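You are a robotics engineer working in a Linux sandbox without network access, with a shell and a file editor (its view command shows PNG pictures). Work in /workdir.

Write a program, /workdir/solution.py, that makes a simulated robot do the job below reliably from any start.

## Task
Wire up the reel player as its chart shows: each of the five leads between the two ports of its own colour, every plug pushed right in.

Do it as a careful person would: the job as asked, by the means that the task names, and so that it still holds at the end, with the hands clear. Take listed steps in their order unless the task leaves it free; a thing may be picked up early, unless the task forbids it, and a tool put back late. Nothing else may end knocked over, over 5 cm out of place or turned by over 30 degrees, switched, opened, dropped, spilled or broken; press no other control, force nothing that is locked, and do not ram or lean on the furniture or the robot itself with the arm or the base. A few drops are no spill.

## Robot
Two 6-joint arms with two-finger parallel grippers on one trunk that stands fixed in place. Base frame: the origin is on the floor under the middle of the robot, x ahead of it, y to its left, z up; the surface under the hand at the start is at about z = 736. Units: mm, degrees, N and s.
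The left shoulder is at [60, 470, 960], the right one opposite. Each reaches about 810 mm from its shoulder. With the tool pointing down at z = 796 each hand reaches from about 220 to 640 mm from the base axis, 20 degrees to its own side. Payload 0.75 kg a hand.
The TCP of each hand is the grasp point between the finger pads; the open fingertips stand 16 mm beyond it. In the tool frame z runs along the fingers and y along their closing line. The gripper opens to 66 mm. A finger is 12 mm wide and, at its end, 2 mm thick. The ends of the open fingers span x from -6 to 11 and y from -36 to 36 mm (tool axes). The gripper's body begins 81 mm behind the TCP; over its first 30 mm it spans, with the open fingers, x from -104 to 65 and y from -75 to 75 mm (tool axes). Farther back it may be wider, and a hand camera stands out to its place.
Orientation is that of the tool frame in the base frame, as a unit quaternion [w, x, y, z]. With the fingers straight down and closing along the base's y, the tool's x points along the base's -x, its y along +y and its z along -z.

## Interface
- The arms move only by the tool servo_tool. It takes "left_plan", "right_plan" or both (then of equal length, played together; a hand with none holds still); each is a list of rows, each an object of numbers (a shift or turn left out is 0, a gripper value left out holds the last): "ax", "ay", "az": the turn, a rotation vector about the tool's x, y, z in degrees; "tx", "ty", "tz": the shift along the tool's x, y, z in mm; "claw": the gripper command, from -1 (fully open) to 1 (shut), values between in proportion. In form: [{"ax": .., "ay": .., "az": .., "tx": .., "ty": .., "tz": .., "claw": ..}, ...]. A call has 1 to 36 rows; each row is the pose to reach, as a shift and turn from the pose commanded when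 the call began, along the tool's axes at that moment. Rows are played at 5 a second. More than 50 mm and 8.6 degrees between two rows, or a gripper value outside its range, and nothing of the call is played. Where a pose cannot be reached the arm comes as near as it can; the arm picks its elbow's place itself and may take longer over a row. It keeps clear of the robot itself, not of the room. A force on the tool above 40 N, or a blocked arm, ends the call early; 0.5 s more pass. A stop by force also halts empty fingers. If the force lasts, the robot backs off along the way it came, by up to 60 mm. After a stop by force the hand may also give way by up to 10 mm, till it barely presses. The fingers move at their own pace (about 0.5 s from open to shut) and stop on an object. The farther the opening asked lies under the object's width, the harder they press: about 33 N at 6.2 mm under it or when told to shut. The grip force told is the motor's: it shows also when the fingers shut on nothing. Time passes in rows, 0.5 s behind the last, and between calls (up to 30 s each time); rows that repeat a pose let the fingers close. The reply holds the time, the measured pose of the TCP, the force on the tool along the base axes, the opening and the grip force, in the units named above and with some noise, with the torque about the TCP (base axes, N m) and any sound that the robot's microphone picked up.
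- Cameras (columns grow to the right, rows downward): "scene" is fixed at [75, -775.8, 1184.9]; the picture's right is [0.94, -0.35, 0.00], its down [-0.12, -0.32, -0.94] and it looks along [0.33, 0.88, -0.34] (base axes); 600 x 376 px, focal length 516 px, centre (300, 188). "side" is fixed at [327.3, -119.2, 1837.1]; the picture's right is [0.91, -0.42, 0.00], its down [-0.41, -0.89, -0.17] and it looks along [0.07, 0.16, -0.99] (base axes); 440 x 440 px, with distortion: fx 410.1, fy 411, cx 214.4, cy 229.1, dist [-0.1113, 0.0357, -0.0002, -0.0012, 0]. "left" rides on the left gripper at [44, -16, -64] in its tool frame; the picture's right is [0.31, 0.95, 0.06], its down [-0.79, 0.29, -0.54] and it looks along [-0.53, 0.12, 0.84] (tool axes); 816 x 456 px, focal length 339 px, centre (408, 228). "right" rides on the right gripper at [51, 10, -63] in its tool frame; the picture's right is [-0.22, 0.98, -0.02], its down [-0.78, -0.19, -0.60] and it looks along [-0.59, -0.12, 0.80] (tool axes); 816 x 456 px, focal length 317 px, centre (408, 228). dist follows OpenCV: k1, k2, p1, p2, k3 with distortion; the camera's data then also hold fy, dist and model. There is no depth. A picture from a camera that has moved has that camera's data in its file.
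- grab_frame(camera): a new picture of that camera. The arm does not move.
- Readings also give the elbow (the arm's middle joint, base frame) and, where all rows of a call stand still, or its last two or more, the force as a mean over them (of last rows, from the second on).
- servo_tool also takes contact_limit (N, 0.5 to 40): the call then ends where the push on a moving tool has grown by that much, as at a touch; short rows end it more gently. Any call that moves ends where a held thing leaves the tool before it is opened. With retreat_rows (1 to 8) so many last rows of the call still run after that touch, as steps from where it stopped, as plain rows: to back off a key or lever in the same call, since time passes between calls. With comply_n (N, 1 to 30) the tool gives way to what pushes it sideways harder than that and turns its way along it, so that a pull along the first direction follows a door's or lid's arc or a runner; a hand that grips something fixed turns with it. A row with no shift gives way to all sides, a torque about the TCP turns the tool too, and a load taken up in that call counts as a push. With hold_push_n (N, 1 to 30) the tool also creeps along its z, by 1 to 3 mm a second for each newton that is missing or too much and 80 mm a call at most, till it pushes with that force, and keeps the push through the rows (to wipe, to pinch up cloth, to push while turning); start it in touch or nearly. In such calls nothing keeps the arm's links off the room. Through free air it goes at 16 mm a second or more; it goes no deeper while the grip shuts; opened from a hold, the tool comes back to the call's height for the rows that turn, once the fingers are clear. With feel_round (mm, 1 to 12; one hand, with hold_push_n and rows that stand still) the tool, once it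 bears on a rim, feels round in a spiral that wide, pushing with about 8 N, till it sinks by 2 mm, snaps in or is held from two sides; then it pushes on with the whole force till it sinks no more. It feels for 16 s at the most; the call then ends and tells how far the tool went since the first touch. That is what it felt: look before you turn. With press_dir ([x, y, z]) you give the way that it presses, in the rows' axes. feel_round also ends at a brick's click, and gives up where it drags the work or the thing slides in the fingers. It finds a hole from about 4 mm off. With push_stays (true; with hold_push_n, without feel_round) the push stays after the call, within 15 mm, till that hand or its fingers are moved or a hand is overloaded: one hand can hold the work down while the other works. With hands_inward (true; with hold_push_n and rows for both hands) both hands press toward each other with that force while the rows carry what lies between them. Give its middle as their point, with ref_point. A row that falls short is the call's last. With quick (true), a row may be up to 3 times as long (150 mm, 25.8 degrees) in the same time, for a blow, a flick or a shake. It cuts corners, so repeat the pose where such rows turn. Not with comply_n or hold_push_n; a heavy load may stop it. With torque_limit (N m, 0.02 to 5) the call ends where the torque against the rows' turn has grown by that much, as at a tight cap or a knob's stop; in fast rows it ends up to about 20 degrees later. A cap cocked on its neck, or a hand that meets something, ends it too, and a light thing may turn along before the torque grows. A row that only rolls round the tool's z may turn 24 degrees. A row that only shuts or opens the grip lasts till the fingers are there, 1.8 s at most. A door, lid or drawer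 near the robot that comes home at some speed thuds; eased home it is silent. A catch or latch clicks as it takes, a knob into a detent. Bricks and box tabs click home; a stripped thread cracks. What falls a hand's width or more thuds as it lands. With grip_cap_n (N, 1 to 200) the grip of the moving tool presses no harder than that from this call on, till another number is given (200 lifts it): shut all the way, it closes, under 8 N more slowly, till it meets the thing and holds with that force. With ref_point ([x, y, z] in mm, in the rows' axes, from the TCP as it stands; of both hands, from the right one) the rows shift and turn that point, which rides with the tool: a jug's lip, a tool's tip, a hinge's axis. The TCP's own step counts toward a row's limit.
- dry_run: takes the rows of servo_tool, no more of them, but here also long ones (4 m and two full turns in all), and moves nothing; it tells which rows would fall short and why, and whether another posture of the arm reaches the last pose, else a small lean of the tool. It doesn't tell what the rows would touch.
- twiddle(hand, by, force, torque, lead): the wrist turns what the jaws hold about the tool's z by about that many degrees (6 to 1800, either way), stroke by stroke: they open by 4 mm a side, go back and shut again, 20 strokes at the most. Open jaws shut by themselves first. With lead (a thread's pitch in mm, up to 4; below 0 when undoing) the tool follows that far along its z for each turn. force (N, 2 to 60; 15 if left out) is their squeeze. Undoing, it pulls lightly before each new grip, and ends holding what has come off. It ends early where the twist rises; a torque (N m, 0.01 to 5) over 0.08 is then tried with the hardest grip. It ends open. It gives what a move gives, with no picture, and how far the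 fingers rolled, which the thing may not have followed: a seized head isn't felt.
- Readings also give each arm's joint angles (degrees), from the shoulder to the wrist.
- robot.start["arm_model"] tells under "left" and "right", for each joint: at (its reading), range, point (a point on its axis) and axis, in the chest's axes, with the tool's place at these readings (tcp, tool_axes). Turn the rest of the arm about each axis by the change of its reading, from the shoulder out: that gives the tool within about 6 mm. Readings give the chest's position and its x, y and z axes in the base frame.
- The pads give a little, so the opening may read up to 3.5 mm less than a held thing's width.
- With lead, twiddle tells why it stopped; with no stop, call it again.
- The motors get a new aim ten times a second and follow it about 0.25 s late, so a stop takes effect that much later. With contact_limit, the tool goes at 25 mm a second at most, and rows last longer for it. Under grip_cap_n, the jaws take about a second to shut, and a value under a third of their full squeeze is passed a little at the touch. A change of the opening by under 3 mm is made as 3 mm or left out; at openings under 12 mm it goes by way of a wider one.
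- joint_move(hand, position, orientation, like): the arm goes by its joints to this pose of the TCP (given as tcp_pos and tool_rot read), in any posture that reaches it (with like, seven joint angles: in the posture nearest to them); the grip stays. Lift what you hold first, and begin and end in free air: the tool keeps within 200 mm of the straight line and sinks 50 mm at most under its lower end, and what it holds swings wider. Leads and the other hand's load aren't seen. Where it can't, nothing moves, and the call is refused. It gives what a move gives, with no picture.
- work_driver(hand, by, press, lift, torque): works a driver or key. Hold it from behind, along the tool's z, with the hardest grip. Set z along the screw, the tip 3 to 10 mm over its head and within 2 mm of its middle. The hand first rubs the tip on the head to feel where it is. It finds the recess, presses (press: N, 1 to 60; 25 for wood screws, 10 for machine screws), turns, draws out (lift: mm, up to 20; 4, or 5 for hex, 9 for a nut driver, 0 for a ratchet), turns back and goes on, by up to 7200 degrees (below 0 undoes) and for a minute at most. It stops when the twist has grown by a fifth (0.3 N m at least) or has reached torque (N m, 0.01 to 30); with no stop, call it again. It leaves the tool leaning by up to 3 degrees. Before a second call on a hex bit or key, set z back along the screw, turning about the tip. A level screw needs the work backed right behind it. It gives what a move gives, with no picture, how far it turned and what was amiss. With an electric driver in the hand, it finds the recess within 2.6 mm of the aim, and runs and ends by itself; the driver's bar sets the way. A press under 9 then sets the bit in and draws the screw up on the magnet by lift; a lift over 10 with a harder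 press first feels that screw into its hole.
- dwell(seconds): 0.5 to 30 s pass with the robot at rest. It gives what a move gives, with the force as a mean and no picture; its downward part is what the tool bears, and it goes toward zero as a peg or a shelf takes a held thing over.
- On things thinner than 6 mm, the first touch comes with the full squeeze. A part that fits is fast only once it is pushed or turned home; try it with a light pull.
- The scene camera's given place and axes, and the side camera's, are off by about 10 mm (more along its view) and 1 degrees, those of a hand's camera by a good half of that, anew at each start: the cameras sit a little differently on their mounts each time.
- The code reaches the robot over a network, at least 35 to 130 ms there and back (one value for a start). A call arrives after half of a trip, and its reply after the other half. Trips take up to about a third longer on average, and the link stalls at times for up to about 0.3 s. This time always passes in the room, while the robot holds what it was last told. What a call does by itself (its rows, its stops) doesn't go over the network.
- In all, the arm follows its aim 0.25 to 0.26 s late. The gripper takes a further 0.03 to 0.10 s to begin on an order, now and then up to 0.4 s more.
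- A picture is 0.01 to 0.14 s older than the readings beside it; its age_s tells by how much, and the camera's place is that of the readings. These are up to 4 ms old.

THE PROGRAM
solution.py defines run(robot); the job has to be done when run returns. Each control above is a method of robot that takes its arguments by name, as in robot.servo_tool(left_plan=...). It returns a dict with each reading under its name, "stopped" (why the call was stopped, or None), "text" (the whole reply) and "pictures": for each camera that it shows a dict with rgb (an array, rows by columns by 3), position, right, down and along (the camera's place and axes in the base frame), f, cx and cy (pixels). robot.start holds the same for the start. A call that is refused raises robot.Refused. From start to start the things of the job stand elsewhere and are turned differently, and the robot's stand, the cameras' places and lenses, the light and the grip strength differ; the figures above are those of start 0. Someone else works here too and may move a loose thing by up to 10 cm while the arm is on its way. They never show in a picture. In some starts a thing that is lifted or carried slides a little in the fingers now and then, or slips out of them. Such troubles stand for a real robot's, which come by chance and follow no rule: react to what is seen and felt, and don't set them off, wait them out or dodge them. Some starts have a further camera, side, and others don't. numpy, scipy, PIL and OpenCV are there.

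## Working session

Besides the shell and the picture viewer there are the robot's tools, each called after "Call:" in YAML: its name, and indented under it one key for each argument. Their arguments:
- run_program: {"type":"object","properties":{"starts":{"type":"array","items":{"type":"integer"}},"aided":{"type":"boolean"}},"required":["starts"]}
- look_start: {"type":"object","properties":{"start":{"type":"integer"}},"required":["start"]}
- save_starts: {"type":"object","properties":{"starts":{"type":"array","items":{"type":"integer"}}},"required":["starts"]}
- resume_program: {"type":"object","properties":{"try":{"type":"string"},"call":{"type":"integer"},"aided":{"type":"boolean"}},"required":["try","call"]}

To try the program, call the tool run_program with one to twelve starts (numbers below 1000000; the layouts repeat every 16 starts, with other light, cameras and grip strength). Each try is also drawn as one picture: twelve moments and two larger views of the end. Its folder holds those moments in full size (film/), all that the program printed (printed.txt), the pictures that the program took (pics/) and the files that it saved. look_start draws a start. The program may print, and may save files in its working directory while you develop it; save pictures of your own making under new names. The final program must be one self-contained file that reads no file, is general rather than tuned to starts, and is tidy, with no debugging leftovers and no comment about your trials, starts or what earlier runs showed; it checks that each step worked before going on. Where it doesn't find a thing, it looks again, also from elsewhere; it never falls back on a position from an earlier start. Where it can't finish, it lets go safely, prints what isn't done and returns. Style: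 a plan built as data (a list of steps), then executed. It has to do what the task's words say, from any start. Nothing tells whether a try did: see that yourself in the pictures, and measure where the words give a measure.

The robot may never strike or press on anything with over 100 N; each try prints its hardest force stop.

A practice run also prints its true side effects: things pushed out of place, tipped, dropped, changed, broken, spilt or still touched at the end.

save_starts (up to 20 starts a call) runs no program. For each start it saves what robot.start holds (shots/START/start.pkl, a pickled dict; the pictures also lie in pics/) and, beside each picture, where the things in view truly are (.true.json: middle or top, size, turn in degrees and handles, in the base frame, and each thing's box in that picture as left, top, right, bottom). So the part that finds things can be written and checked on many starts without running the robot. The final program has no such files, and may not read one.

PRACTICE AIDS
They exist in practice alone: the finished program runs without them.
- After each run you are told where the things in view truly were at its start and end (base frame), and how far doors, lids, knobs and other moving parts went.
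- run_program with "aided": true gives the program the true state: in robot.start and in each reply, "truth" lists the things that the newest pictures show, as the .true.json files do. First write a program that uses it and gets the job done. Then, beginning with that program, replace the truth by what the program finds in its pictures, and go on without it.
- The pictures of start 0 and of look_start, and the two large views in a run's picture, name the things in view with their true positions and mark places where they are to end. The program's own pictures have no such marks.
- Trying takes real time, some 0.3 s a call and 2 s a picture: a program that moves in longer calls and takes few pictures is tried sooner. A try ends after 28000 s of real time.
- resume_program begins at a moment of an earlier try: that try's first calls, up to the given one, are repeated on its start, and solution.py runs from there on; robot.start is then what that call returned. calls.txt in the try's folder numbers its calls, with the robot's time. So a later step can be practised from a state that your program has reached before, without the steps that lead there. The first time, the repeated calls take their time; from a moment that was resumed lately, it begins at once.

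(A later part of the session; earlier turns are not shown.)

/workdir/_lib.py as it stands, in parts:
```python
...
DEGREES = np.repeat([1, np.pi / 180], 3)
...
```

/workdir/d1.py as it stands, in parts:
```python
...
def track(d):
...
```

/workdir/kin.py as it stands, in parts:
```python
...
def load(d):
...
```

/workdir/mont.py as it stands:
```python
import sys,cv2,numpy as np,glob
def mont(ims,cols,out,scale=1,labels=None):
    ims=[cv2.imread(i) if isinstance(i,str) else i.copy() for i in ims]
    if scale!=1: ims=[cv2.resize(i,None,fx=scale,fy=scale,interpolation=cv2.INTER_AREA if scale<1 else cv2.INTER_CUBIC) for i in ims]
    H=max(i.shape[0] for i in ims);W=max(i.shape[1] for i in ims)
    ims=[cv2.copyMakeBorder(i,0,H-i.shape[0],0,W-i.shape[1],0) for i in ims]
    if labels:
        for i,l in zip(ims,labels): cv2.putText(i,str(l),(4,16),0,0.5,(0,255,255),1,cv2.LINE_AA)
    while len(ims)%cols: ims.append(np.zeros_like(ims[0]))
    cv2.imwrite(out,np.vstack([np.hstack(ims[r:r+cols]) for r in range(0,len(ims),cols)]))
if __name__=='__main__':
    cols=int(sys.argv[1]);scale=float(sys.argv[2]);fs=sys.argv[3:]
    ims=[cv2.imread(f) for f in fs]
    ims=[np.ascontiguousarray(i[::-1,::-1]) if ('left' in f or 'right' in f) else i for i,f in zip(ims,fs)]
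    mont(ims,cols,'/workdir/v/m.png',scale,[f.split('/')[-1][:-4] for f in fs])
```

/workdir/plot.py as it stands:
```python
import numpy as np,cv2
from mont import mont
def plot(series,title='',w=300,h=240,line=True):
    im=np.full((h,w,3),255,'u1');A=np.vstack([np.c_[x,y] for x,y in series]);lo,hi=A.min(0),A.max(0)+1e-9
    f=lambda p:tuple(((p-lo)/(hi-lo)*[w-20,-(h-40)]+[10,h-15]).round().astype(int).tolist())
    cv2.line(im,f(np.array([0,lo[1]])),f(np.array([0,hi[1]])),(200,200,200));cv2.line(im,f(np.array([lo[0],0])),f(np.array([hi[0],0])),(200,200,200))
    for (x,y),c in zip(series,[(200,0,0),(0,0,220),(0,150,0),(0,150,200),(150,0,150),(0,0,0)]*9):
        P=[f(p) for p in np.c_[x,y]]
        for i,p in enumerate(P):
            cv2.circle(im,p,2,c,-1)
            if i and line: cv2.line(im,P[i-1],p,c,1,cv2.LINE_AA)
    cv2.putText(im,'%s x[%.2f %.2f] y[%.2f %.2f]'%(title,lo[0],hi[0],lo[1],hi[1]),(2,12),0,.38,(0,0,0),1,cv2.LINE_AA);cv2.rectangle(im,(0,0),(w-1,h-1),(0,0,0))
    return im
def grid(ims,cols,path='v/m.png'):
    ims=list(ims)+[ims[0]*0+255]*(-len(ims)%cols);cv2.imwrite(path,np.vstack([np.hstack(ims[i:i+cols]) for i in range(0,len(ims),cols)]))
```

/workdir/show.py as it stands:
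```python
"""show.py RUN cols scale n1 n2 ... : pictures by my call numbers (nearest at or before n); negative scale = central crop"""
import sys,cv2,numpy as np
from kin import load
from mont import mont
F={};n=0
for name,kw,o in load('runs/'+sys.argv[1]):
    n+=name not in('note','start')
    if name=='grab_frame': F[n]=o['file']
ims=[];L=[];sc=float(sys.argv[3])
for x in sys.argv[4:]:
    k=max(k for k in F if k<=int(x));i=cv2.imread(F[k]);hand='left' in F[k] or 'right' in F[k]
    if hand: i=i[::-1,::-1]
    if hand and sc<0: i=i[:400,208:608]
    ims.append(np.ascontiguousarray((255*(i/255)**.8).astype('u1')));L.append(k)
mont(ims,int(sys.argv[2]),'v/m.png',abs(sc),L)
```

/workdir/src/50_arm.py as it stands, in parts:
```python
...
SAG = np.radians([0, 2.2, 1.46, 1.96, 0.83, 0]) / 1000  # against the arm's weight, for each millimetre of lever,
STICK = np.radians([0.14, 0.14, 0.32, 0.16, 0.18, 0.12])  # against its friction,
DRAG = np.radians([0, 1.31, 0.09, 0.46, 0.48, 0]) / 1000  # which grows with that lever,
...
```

```bash
cd /workdir && cat > tx.py <<'EOF'
import sys,glob,re,collections
from kin import load
C=collections.Counter()
for d in sorted(glob.glob('runs/'+sys.argv[1]+'*')):
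  n=0
  for name,kw,o in load(d):
    n+=name not in('note','start')
    if name in('note','start','grab_frame'): continue
    for l in o['text'].split('\n'):
        if l.startswith(('left_','right_','chest','time_s')): continue
        k=re.sub(r'-?[\d.]+','#',l);C[k]+=1
        if C[k]<3 and 'stopped' not in l: print(d[5:],n,l[:260])
for k,v in C.items(): print(v,k[:100])
EOF
python3 tx.py 019
```

```text
019_start0 3 right joints allow a turn about the tool's z of: [140.0, -200.0]
019_start0 4 left joints allow a turn about the tool's z of: [220.0, -120.0]
019_start0 7 left joints allow a turn about the tool's z of: [220.0, -120.0]
019_start0 17 right joints allow a turn about the tool's z of: [120.0, -220.0]
019_start0 143 heard: snap
019_start0 216 heard: snap
019_start0 940 stops so far: 1, the hardest at 40 N
019_start0 941 stops so far: 1, the hardest at 40 N
1285 right joints allow a turn about the tool's z of: [#, #]
1409 left joints allow a turn about the tool's z of: [#, #]
40 heard: snap
1189 stops so far: #, the hardest at # N
4 stopped in row # (right hand): the force on the tool passed its limit at # N (the readings are from 
10 stopped in row # (left hand): the force on the tool passed its limit at # N (the readings are from a
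```

```bash
cd /workdir && cat > d6.py <<'EOF'
from d1 import *
D=track(glob.glob('runs/'+sys.argv[1]+'*')[0]);a,b=map(int,sys.argv[2:4])
for d in D:
    if a<=d['n']<=b:
        e=np.radians(d['aim'][-1]-d['q'])-SAG*d['J'][2];st=STICK+DRAG*abs(d['J'][2]);r=e-np.clip(e,-st,st)
        print(d['n'],d['rows'],'q',d['q'].round(),'res',(d['J']@r/DEGREES).round(1),'F',d['F'].round())
EOF
OPENBLAS_NUM_THREADS=1 python3 d6.py 019_start2 424 484; OPENBLAS_NUM_THREADS=1 python3 d6.py 019_start2 505 530;echo;  OPENBLAS_NUM_THREADS=1 python3 d6.py 019_start9 525 572
```

```text
424 3 q [ 46.  40.  78. -24.  43.  49.] res [ 0.2  0.1  0.1 -0.1 -0.   0.2] F [-8.  9.  1.]
427 3 q [ 46.  37.  76. -22.  47.  46.] res [0. 0. 0. 0. 0. 0.] F [ 2. -2. -7.]
428 9 q [55. 18. 86. -7. 72. 46.] res [-1.3 -0.3 -0.6  0.1  0.1 -0.1] F [  8. -10.  -2.]
431 11 q [ 29.  23. 100. -18.  33.  30.] res [-0.1  0.4 -1.9  0.2  0.1 -0.1] F [-0. -1.  5.]
432 3 q [ 29.  27. 101. -21.  28.  34.] res [-0.6 -0.5 -0.7 -0.1  0.2 -0.2] F [ 1. -1.  5.]
435 3 q [ 33.  29.  98. -23.  31.  38.] res [-0.2 -0.1 -0.1  0.   0.  -0.1] F [-8.  6.  2.]
438 3 q [ 33.  25.  96. -20.  36.  35.] res [-0.  -0.2  0.1  0.  -0.1  0. ] F [ 1.  0. -7.]
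439 13 q [ 55.  29.  87. -14.  61.  79.] res [-0.1 -0.1 -0.  -0.1 -0.   0.2] F [-5.  9.  1.]
440 3 q [ 55.  32.  89. -15.  56.  81.] res [-0.5  0.6 -1.   0.1  0.1 -0.1] F [ 1. -0.  4.]
443 7 q [ 63.  30.  99. -34.  52. 102.] res [-0.8 -0.5 -0.  -0.1 -0.1  0.1] F [  5. -10.  -5.]
446 4 q [ 64.  37.  87. -33.  56. 100.] res [-0.6 -0.2  0.5  0.1  0.   0.1] F [-5. 10.  2.]
449 3 q [ 59.  35.  91. -34.  53.  97.] res [-0.8  1.   0.3 -0.   0.  -0.3] F [  6. -11.  -4.]
450 6 q [ 59.  40.  92. -36.  48. 101.] res [-0.   0.2 -0.5 -0.1 -0.1  0. ] F [-2. -0.  5.]
451 4 q [ 59.  41.  92. -37.  47. 101.] res [ 0.6 -1.5 -0.  -0.5 -0.2  0.1] F [-4.  8.  7.]
454 4 q [ 59.  41.  92. -37.  47. 102.] res [ 0.1 -0.8 -0.3 -0.3 -0.1  0.1] F [-4.  6.  7.]
455 3 q [ 59.  40.  92. -36.  48. 100.] res [ 0.4 -1.1  2.9 -0.4 -0.2  0.2] F [ 2. -3. -7.]
456 1 q [ 59.  40.  92. -36.  49. 100.] res [-0.3  0.5  1.8  0.1  0.1  0.2] F [ 1. -1. -7.]
457 4 q [ 59.  34.  91. -33.  54.  95.] res [-0.4  1.2  0.2  0.3  0.   0.2] F [ 1. -2. -7.]
458 36 q [ 35.  25. 106. -24.  26.  40.] res [10.3 21.1 -0.2  0.3 -0.   2.4] F [  9. -14.  -7.]
461 7 q [ 34.  30. 103. -24.  24.  39.] res [ 9.1 16.  -0.8  0.1  0.1  2. ] F [-8.  0.  4.]
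464 2 q [ 33.  31. 102. -23.  25.  38.] res [ 9.1 15.8  0.1  0.1 -0.1  2. ] F [-9.  0.  2.]
465 6 q [ 33.  32. 100. -23.  25.  36.] res [ 8.6 17.2 -0.3  0.2  0.2  2.3] F [-10.   1.   2.]
466 9 q [ 34.  32.  99. -24.  27.  40.] res [ 0.2  0.3  0.   0.  -0.   0. ] F [-7.  5.  3.]
467 5 q [ 33.  30. 103. -24.  24.  39.] res [ 6.2 16.6 -0.8  0.4  0.1  1.7] F [  8. -11.  -6.]
470 2 q [ 33.  31. 102. -23.  25.  37.] res [ 8.5 15.3  0.1  0.3 -0.1  2. ] F [-10.   1.   1.]
471 6 q [ 33.  32. 100. -22.  26.  36.] res [ 8.9 16.8 -0.5  0.2  0.   2.3] F [-10.   1.   1.]
472 9 q [ 34.  32.  99. -24.  28.  40.] res [ 0.5  0.9  0.   0.  -0.   0. ] F [-7.  5.  3.]
473 5 q [ 34.  30. 103. -24.  25.  39.] res [ 6.1 16.5 -1.1  0.1  0.2  1.9] F [  8. -10.  -7.]
476 2 q [ 33.  31. 102. -23.  25.  37.] res [ 7.7 15.  -0.2  0.2  0.1  2.2] F [-10.  -1.   2.]
477 6 q [ 33.  32. 100. -22.  26.  36.] res [ 8.2 16.5 -0.3  0.3  0.1  2.2] F [-10.   1.   1.]
478 9 q [ 34.  32.  99. -24.  27.  40.] res [-0.4  0.6 -0.2  0.1  0.1  0.2] F [-7.  4.  3.]
479 5 q [ 33.  30. 103. -23.  25.  38.] res [ 7.  14.8 -0.8  0.2  0.1  1.7] F [  8. -12.  -6.]
482 2 q [ 33.  30. 102. -23.  25.  38.] res [ 7.8 16.1 -1.   0.4  0.3  2.1] F [-9.  1.  2.]
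483 6 q [ 33.  31. 100. -22.  26.  36.] res [ 8.4 17.1 -0.4  0.3  0.2  2.1] F [-10.   2.   2.]
484 9 q [ 34.  32.  99. -23.  28.  40.] res [ 0.2  0.2  0.1  0.  -0.1  0. ] F [-8.  6.  2.]
506 2 q [ 33.  30. 102. -23.  25.  37.] res [ 7.3 14.6 -0.5  0.3  0.1  1.8] F [-9. -0.  2.]
507 6 q [ 33.  31. 100. -21.  26.  35.] res [ 7.5 16.1 -1.6  0.4  0.3  2.3] F [-11.   0.   1.]
508 8 q [ 34.  32.  99. -24.  28.  40.] res [ 0.3  0.6 -0.   0.1  0.  -0.1] F [-7.  5.  3.]
509 3 q [ 34.  31.  98. -23.  29.  39.] res [ 0.6 -0.1  1.9 -0.1 -0.2 -0. ] F [ 1. -1. -7.]
510 7 q [ 37.  24. 109. -28.  26.  47.] res [-1.6  0.9 -1.3  0.3  0.2 -0.4] F [10. -7. -5.]
511 8 q [ 42.  19. 115. -33.  25.  57.] res [-1.2  6.4 -2.7  0.4  0.4  0.6] F [ 12. -12.  -8.]
512 7 q [ 42.  27. 117. -46.  18.  70.] res [-2.3  4.1 -3.1  0.4  0.5  0.2] F [ 2. -3.  4.]
513 4 q [ 42.  29. 117. -49.  18.  73.] res [-0.1  4.2 -2.5  0.1  0.3  0.6] F [-1.  1.  6.]
514 2 q [ 42.  29. 116. -48.  17.  73.] res [ 0.4  0.   0.2  0.  -0.1 -0. ] F [-3.  2. -1.]
515 4 q [ 42.  29. 116. -47.  18.  72.] res [ 1.1 -0.5  0.6 -0.2 -0.4 -0.1] F [-2.  3. -2.]
516 5 q [ 42.  24. 116. -41.  21.  65.] res [-2.   1.7 -1.   0.2  0.2 -0. ] F [ 7. -5. -7.]
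517 5 q [ 43.  15. 114. -29.  31.  52.] res [-0.7  1.5  0.5  0.5  0.3  0. ] F [  3.  -4. -11.]
518 10 q [ 40.   8. 100.  -6.  67.  31.] res [-0.4  0.5  0.3  0.2  0.2 -0.1] F [ 2. -2. -5.]
521 10 q [ 29.  24.  99. -18.  34.  30.] res [ 0.7 -0.6  0.4 -0.1 -0.2 -0.1] F [-5.  2.  2.]
522 3 q [ 29.  27. 101. -21.  28.  33.] res [-1.4  0.5 -1.6  0.   0.1 -0.1] F [ 1. -0.  4.]
525 3 q [ 33.  29.  98. -23.  31.  38.] res [-0.4 -0.4 -0.2 -0.   0.1 -0.1] F [-8.  5.  1.]
528 3 q [ 33.  26.  95. -19.  36.  34.] res [ 0.1  1.1  0.5  0.  -0.2  0.3] F [ 1. -1. -8.]
529 14 q [ 42.  23.  96. -14.  58.  83.] res [-0.6 -1.   0.5 -0.1 -0.1  0.4] F [ 0. -0. -5.]
530 3 q [ 43.  27.  99. -15.  52.  85.] res [-1.2  1.  -1.4  0.1  0.1 -0. ] F [ 1. -1.  5.]

525 4 q [ 51.  46.  68. -24.  53.  69.] res [ 0.9 -1.1  0.3 -0.1 -0.1 -0. ] F [-9. 13.  1.]
528 3 q [ 51.  43.  66. -23.  58.  67.] res [ 0.4 -0.6  4.1 -0.3 -0.3  0. ] F [ 2. -2. -7.]
529 11 q [ 44.   4. 106.  -4.  66.  51.] res [-1.2  0.9  0.4 -0.2  0.3  0.1] F [ 9. -9. -2.]
532 13 q [ 39.  18. 115. -49.  30.  85.] res [-0.6  0.9 -1.5  0.  -0.3 -0.2] F [ 0. -1.  4.]
533 4 q [ 39.  23. 116. -60.  26.  97.] res [-1.8  1.3 -1.8  0.2  0.2 -0.1] F [ 1. -2.  4.]
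536 3 q [ 43.  26. 111. -56.  29.  95.] res [-0.   0.5  0.   0.1  0.   0.1] F [-7.  7.  2.]
539 3 q [ 43.  21. 110. -48.  33.  86.] res [ 0.2 -0.1  0.2 -0.  -0.   0. ] F [ 0. -0. -7.]
540 11 q [ 34.   9. 120. -12.  47.  77.] res [-0.4  0.2  0.1  0.   0.1  0. ] F [ 8. -7. -6.]
541 3 q [ 35.  14. 122. -13.  40.  79.] res [-1.1  1.2 -1.3  0.1 -0.   0.2] F [ 2. -1.  3.]
544 15 q [ 54.  15. 134. -55.  43. 135.] res [-0.   0.9 -0.2  0.1 -0.1 -0.1] F [ 1. -1.  3.]
547 4 q [ 54.  20. 125. -51.  46. 130.] res [-0.1 -0.7  0.2 -0.  -0.1 -0.1] F [-4.  6.  3.]
550 4 q [ 45.  19. 128. -58.  40. 128.] res [ 0.2 -0.2  1.6 -0.2 -0.2  0. ] F [ 5. -6. -6.]
551 6 q [ 45.  27. 127. -67.  37. 139.] res [-0.1 -0.5 -0.2 -0.2  0.   0. ] F [-4.  4.  5.]
552 4 q [ 45.  28. 127. -68.  36. 141.] res [ 0.3 -0.5 -0.3 -0.1 -0.2  0.1] F [-7.  5. 12.]
555 4 q [ 45.  28. 127. -69.  36. 142.] res [-0.1 -0.4 -0.1 -0.1  0.  -0.1] F [-4.  4. 10.]
556 3 q [ 45.  27. 128. -67.  37. 140.] res [ 0.2 -0.1  0.8  0.  -0.  -0.1] F [ 5. -4. -9.]
557 1 q [ 45.  26. 128. -66.  37. 139.] res [-0.7  0.9  0.7  0.3  0.2  0. ] F [ 6. -5. -9.]
558 4 q [ 45.  17. 128. -56.  42. 126.] res [-0.2 -0.5  0.  -0.1 -0.1  0.1] F [ 2. -2. -7.]
559 17 q [ 42.  24. 116. -62.  28. 102.] res [-1.5 -3.9  0.1 -0.1 -0.  -0.8] F [-6.  6.  2.]
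562 7 q [ 41.  29. 114. -68.  25. 107.] res [ 0.9 -1.   0.7  0.  -0.1 -0.2] F [-7.  5.  5.]
565 2 q [ 40.  29. 113. -65.  25. 103.] res [-0.2 -1.   0.2 -0.  -0.  -0.1] F [-7.  6.  4.]
566 6 q [ 40.  30. 112. -63.  25. 101.] res [ 1.7 -1.8  1.3 -0.  -0.2 -0.4] F [-10.   9.   4.]
567 2 q [ 40.  30. 112. -65.  25. 102.] res [ 0. -0.  0. -0. -0.  0.] F [ 8. -6. -7.]
568 3 q [ 41.  29. 113. -65.  25. 104.] res [-1.  -1.8  1.9  0.1 -0.3 -0.3] F [ 8. -6. -8.]
571 2 q [ 40.  29. 113. -64.  25. 103.] res [-0.1 -0.2  0.  -0.3 -0.   0.3] F [-7.  6.  3.]
572 6 q [ 40.  30. 112. -63.  25. 102.] res [ 2.2 -1.8  1.7 -0.1 -0.3 -0.3] F [-12.   9.   6.]
```

```bash
cd /workdir && python3 show.py 019_start2 2 .8 430 453 463 554; python3 - <<'EOF'
import cv2
cv2.imwrite('/workdir/v/a.png',cv2.imread('/workdir/v/m.png'))
EOF
python3 show.py 019_start9 2 .8 531 554 564 680
```

```text
(no output)
```

View /workdir/v/a.png

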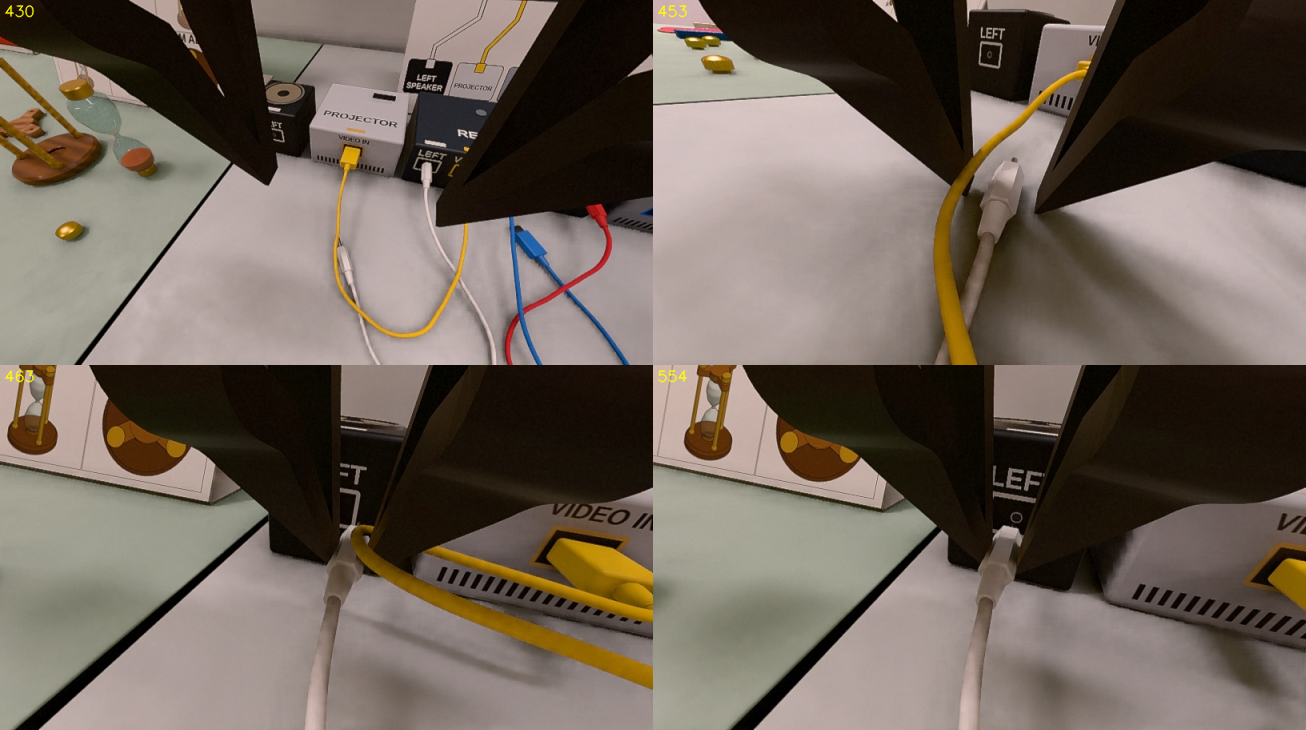

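View /workdir/v/m.png

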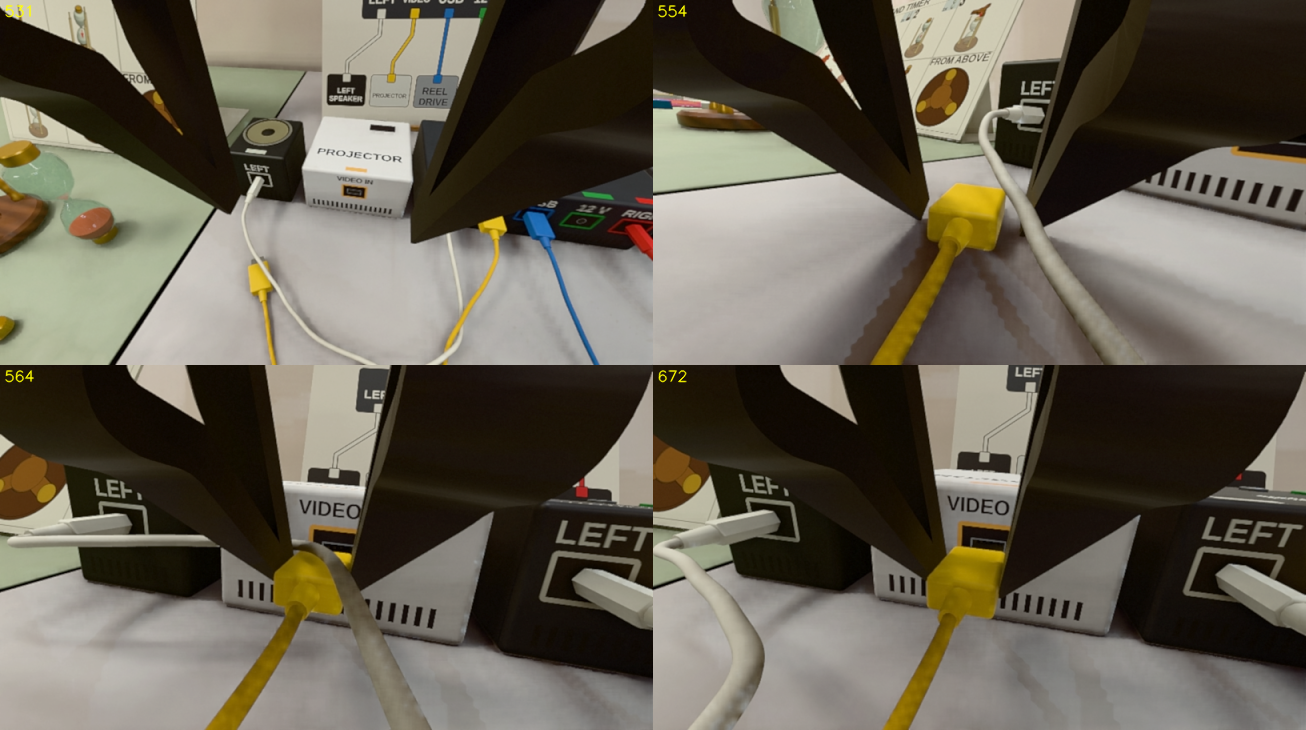

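```bash
cd /workdir && ./lg 019_start0 660 705 | head -8; ./lg 019_start0 850 945 | grep -v " plug" | awk 'NR<22||/STOP|SET/'; ./lg 019_start0 946 1260 | grep -E "STEP 9|spot|lies|grip|shut|astride|PRESS"; grep -E "held" runs/019_start0/dbg.txt | sed -n '19,20p'; python3 show.py 019_start0 2 .8 664 667 860 886 895 950
```

```text
[660 824s]  seated green right [-1.2 0.2 1.4 0.3 1.7 12.3] 0.76 1.00
[660 824s] STEP 9 plug the red lead 
[664 829s]  spot 
[667 833s]  spot 
[670 837s]  spot 
[673 841s]  spot 
[676 845s]  spot 
[679 850s]  spot 
[853 1080s]  seated green right [-0.7 0.0 0.8 -0.1 0.8 -1.6] 0.71 1.00
[857 1085s]  spot (-140 -205 -56 | 0.70 1.00)
[864 1094s]  port 2 [-1.2 0.8 0.6]
[875 1108s]  lies [-139.7 -204.3 5.6 -54.6 -1.3 -1.0]
[875 1108s]  grip right 25 -13 15
[880 1113s]  astride [2.3 -0.1 0.5] [-1.0 -2.0 5.0] [0.1 -0.1 -0.2 -0.8 -0.1 -0.4] 0.66
[881 1115s]  shut 9.9 -1.7 [-1.6 0.0 -1.1 0.0 -1.7 -1.6]
[888 1131s]  held [-2.3 0.0 -0.9 -0.2 -0.7 -2.6] 0.66 0.66
[891 1134s]  held [-1.7 -0.1 -0.9 -0.3 -0.2 0.4] 0.72 0.72
[893 1137s]     0.0 [-3.1 16.2 0.8] [1.5 0.1] [-12   2   2] 
[894 1139s]     0.0 [-3.0 17.8 1.9] [0.2 -0.0] [-7 -2  0] 
[897 1141s]  held [-1.6 -0.1 -1.0 -0.2 -0.3 0.3] 0.68 0.68
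[899 1144s]     0.0 [-2.8 14.4 0.1] [1.3 -0.0] [-11   1   2] 
[900 1146s]     0.0 [-2.4 16.8 -0.7] [0.5 0.2] [-9 -2  2] 
[903 1148s]  held [-1.2 -0.0 -1.2 0.0 0.1 -2.3] 0.75 0.74
[905 1151s]     0.0 [-2.1 14.2 -1.6] [1.4 0.1] [-11   0   2] 
[906 1153s]     0.0 [-2.7 16.4 -1.2] [-0.0 0.2] [-8 -2  2] 
[909 1155s]  held [-1.3 -0.1 -1.1 -0.2 0.0 -1.1] 0.70 0.70
[911 1158s]     0.0 [-2.6 14.1 1.8] [1.3 0.2] [-11   0   2] 
[912 1160s]     0.0 [-1.9 16.4 2.8] [0.1 0.2] [-9 -1  2] 
[915 1162s]  held [-1.2 -0.1 -1.2 -0.1 -0.0 -1.4] 0.71 0.73
[940 1197s]  STOPPED stopped in row 15 (right hand): the force on the tool passed its limit at 40 N (the readin
[948 1207s]  spot (-107 -293 -58 | 0.95 1.00)
[966 1228s]  lies [-106.7 -292.8 5.0 -57.3 -1.9 2.8]
[966 1228s]  grip right 25 -13 15
[971 1234s]  astride [0.6 -0.0 1.0] [-7.0 -6.0 8.0] [-0.1 -0.1 0.4 -0.1 1.0 -2.8] 0.92
[972 1236s]  shut 9.9 -1.7 [-0.5 0.0 -1.0 0.0 -1.2 0.4]
[1037 1325s] STEP 9 plug the red lead 
[1041 1330s]  spot (-86 -311 -49 | 0.94 1.00)
[1059 1351s]  lies [-85.7 -310.8 5.1 -48.1 -2.0 1.0]
[1059 1351s]  grip right 25 -13 15
[1064 1356s]  astride [-0.6 -0.0 0.6] [-8.0 -5.0 7.0] [-0.5 0.2 0.3 0.0 1.2 -1.4] 0.80
[1065 1358s]  shut 9.9 -1.7 [0.9 0.0 -0.6 -0.0 -0.9 -0.5]
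[1192 1515s] STEP 9 plug the red lead 
[1196 1520s]  spot (-67 -320 -46 | 0.95 1.00)
[1214 1541s]  lies [-66.2 -319.9 4.4 -45.8 -2.2 2.7]
[1214 1541s]  grip right 25 -13 15
[1219 1547s]  astride [0.9 4.0 3.8] [-10.0 -4.0 9.0] [-0.1 -3.1 1.0 -0.6 1.8 -5.1] 0.77
[1220 1548s]  shut 8.7 -2.9 [0.9 0.0 -4.9 0.0 -0.7 -3.1]
[1244 1577s]  PRESS red right 25 push 17.0 [0.7 -0.3 0.1] True
[633 800s]  held [-2.6 -0.1 -0.2 -0.1 0.4 9.7] 0.72 0.74
[888 1131s]  held [-2.3 0.0 -0.9 -0.2 -0.7 -2.6] 0.66 0.66
```

View /workdir/v/m.png

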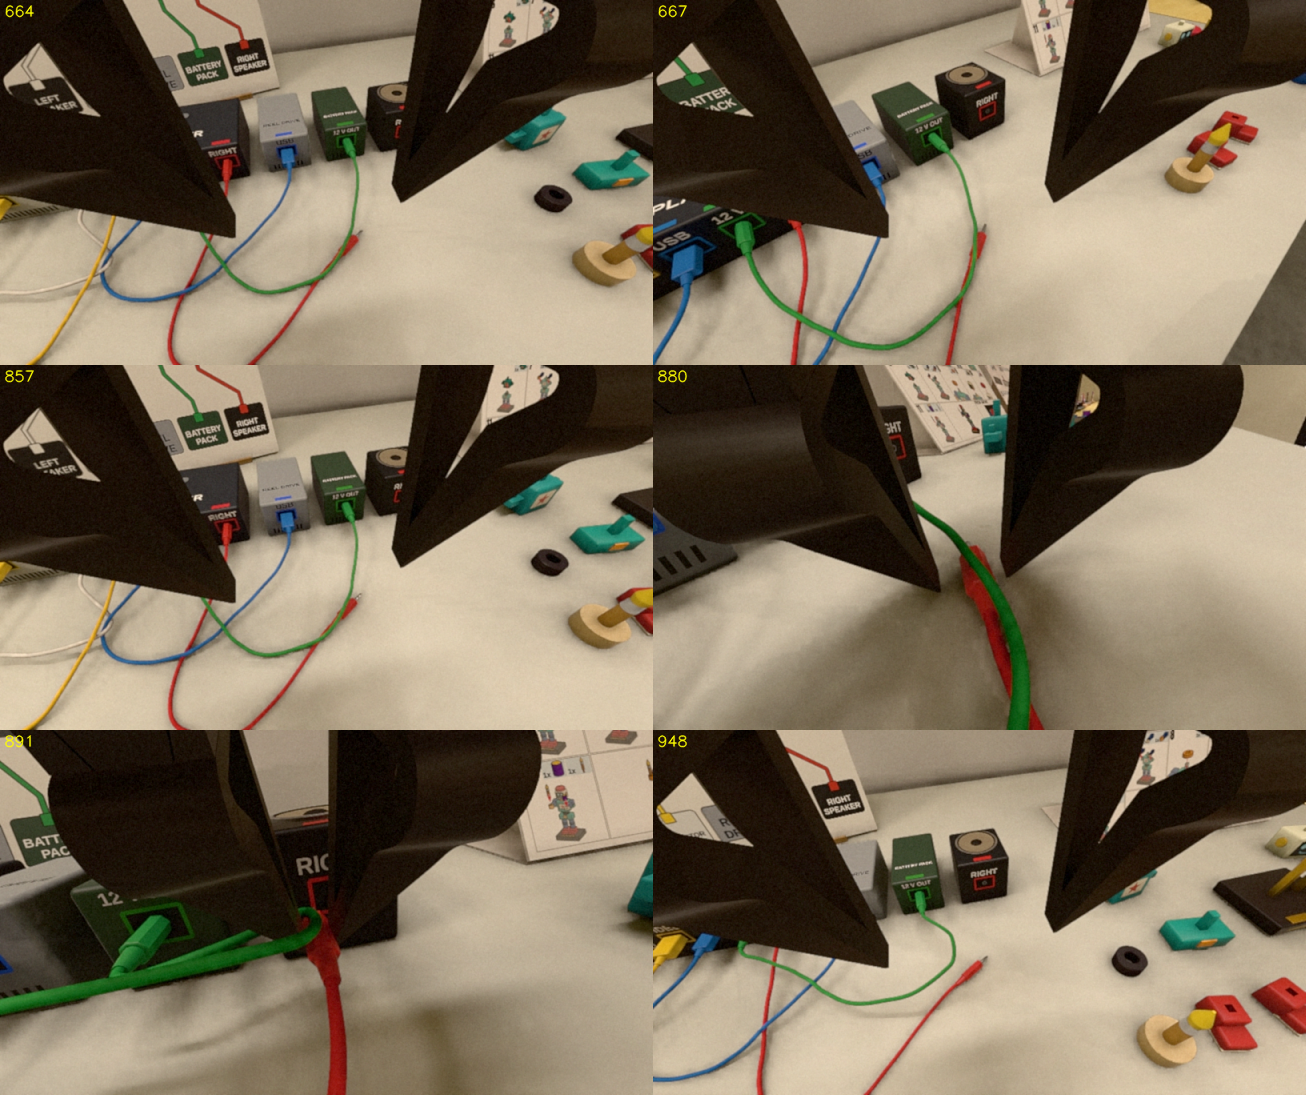

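```bash
cd /workdir && ./lg 019_start0 950 1027 | grep -v " plug" | awk 'NR<16||/ port|    12.0/'; ./lg 019_start0 1045 1120 | grep -E " port|    12.0"; ./lg 019_start0 1200 1256 | grep -v " plug"; OPENBLAS_NUM_THREADS=1 python3 d6.py 019_start0 936 945;  python3 show.py 019_start0 2 .8 955 982 1219 1232; grep cal runs/019_start*/dbg.txt
```

```text
[955 1215s]  port 2 [-0.6 0.7 0.4]
[966 1228s]  lies [-106.7 -292.8 5.0 -57.3 -1.9 2.8]
[966 1228s]  grip right 25 -13 15
[971 1234s]  astride [0.6 -0.0 1.0] [-7.0 -6.0 8.0] [-0.1 -0.1 0.4 -0.1 1.0 -2.8] 0.92
[972 1236s]  shut 9.9 -1.7 [-0.5 0.0 -1.0 0.0 -1.2 0.4]
[979 1251s]  held [-1.3 0.0 -0.5 -0.1 0.3 -1.3] 0.71 0.72
[982 1254s]  held [-0.7 -0.1 -0.8 -0.2 -0.4 -0.7] 0.73 0.74
[984 1257s]     0.0 [-2.1 14.8 -0.5] [1.1 0.1] [-11   2   2] 
[985 1259s]     0.0 [-2.2 17.3 -1.6] [0.5 -0.0] [-10  -3   2] 
[988 1262s]  held [-0.5 -0.1 -0.8 -0.2 -0.1 -0.1] 0.74 0.74
[990 1264s]     0.0 [-1.8 15.0 0.2] [1.2 0.1] [-10   1   2] 
[991 1266s]     0.0 [-1.8 17.3 -0.0] [0.1 -0.0] [-10  -4   3] 
[994 1269s]  held [-0.4 -0.1 -0.9 -0.2 0.0 -0.5] 0.72 0.71
[996 1272s]     0.0 [-2.6 14.6 -1.8] [1.1 0.1] [-10   1   2] 
[997 1274s]     0.0 [-2.2 16.9 -1.1] [0.4 0.1] [-5 -1  3] 
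[1048 1338s]  port 2 [-0.5 0.8 0.2]
[1120 1430s] SETBACK the plug does not go into the port
[1203 1528s]  port 2 [-0.7 0.8 0.3]
[1214 1541s]  lies [-66.2 -319.9 4.4 -45.8 -2.2 2.7]
[1214 1541s]  grip right 25 -13 15
[1219 1547s]  astride [0.9 4.0 3.8] [-10.0 -4.0 9.0] [-0.1 -3.1 1.0 -0.6 1.8 -5.1] 0.77
[1220 1548s]  shut 8.7 -2.9 [0.9 0.0 -4.9 0.0 -0.7 -3.1]
[1227 1562s]  held [1.2 -0.1 -4.3 -0.2 0.3 -20.4] 0.79 0.76
[1230 1565s]  held [1.8 -0.0 -4.6 0.0 0.1 -25.9] 0.77 0.80
[1232 1568s]     0.0 [0.4 0.1 -1.2] [-0.3 -0.2] [-14  -4   5] 
[1233 1569s]     2.0 [0.6 -0.1 -1.2] [-0.1 -0.4] [-18  -4   6] 
[1234 1570s]     4.0 [2.2 -0.5 0.0] [0.0 -0.2] [-4  1 -4] 
[1235 1570s]     6.0 [5.6 -0.2 0.1] [-0.2 0.2] [-14  -4   0] 
[1236 1571s]     6.0 [7.1 -0.3 -0.2] [-0.4 0.1] [-18  -3   4] 
[1237 1572s]     7.0 [7.5 -0.4 -0.2] [-0.3 -0.4] [-20  -2   2] 
[1238 1573s]     10.0 [8.8 -0.2 -0.0] [-0.4 -0.1] [-19  -2   3] 
[1239 1574s]     11.0 [8.8 -0.2 -0.0] [-0.4 -0.1] [-21  -3   4] 
[1240 1574s]     14.0 [9.1 -0.3 -0.1] [-0.2 -0.5] [-27  -4   1] 
[1241 1575s]     17.0 [11.4 -0.2 0.8] [-0.2 0.1] [-29  -3  -1] 
[1242 1576s]     18.0 [12.8 -0.2 0.9] [-0.1 -0.1] [-30  -3   0] click
[1243 1577s]     17.0 [13.3 -0.3 0.7] [-0.2 -0.2] [-35  -3   3] click
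[1244 1577s]     17.0 [13.5 -0.3 0.1] [-0.3 -0.2] [-26  -2   7] click
[1244 1577s]  PRESS red right 25 push 17.0 [0.7 -0.3 0.1] True
[1245 1578s]     0.0 [13.3 -0.3 -0.0] [-0.2 -0.2] [5 2 1] click
[1254 1587s]  seated red right [-2.1 1.3 2.1 -0.2 0.3 -13.8] 0.76 1.00
936 6 q [ 25.  35.  97. -12.  25.  27.] res [ 0.  -0.   0.   0.1  0.  -0.1] F [-10.  -4.   2.]
937 3 q [ 25.  34.  97. -12.  27.  27.] res [ 0.7  0.1  2.5  0.2 -0.2  0.2] F [ 0.  0. -8.]
938 7 q [ 28.  27. 108. -17.  22.  35.] res [-0.3 -0.2 -0.3 -0.1  0.   0.1] F [11.  6. -5.]
939 1 q [ 28.  25. 108. -16.  23.  33.] res [ 1.3 -0.5  1.2 -0.1 -0.   0. ] F [ 2.  1. -8.]
943 2 q [ 35.  18. 119. -31.  19.  56.] res [-0.4  0.2 -0.2  0.   0.1  0.1] F [ 3.  2. -3.]
944 4 q [ 35.  18. 119. -31.  19.  56.] res [-0.   0.  -0.  -0.1 -0.   0.1] F [ 3.  2. -2.]
945 5 q [ 35.  14. 119. -24.  23.  49.] res [-0.1  1.   0.3  0.1 -0.2 -0.1] F [ 3.  2. -5.]
runs/019_start0/dbg.txt:[83 120s] cal [0.1 0.2 0.2 0.1 0.1 0.1 0.1 0.1 0.2 0.4] [5, 8, 11, 11, 10, 11, 9, 9, 8, 8] 0.9798041158503819 [512.7 74.5 770.8 9.5 -0.0 0.0]
runs/019_start2/dbg.txt:[83 124s] cal [0.4 0.1 0.2 0.1 0.1 0.1 0.2 0.1 0.1 0.4] [6, 8, 8, 5, 8, 11, 9, 4, 6, 3] 1.0695917605530036 [503.3 -77.1 790.7 -7.7 -0.0 0.0]
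runs/019_start4/dbg.txt:[83 123s] cal [0.2 0.2 0.1 0.1 0.1 0.1 0.1 0.1 0.1 0.1] [5, 7, 8, 9, 8, 11, 11, 9, 8, 8] 1.0084149732900085 [540.9 127.0 786.5 12.7 -0.0 0.0]
runs/019_start9/dbg.txt:[83 124s] cal [0.2 0.1 0.1 0.1 0.1 0.2 0.1 0.1 0.1 0.2] [7, 5, 9, 8, 6, 7, 7, 8, 8, 5] 1.0522744810300886 [509.0 33.6 780.1 3.1 -0.0 0.0]
```

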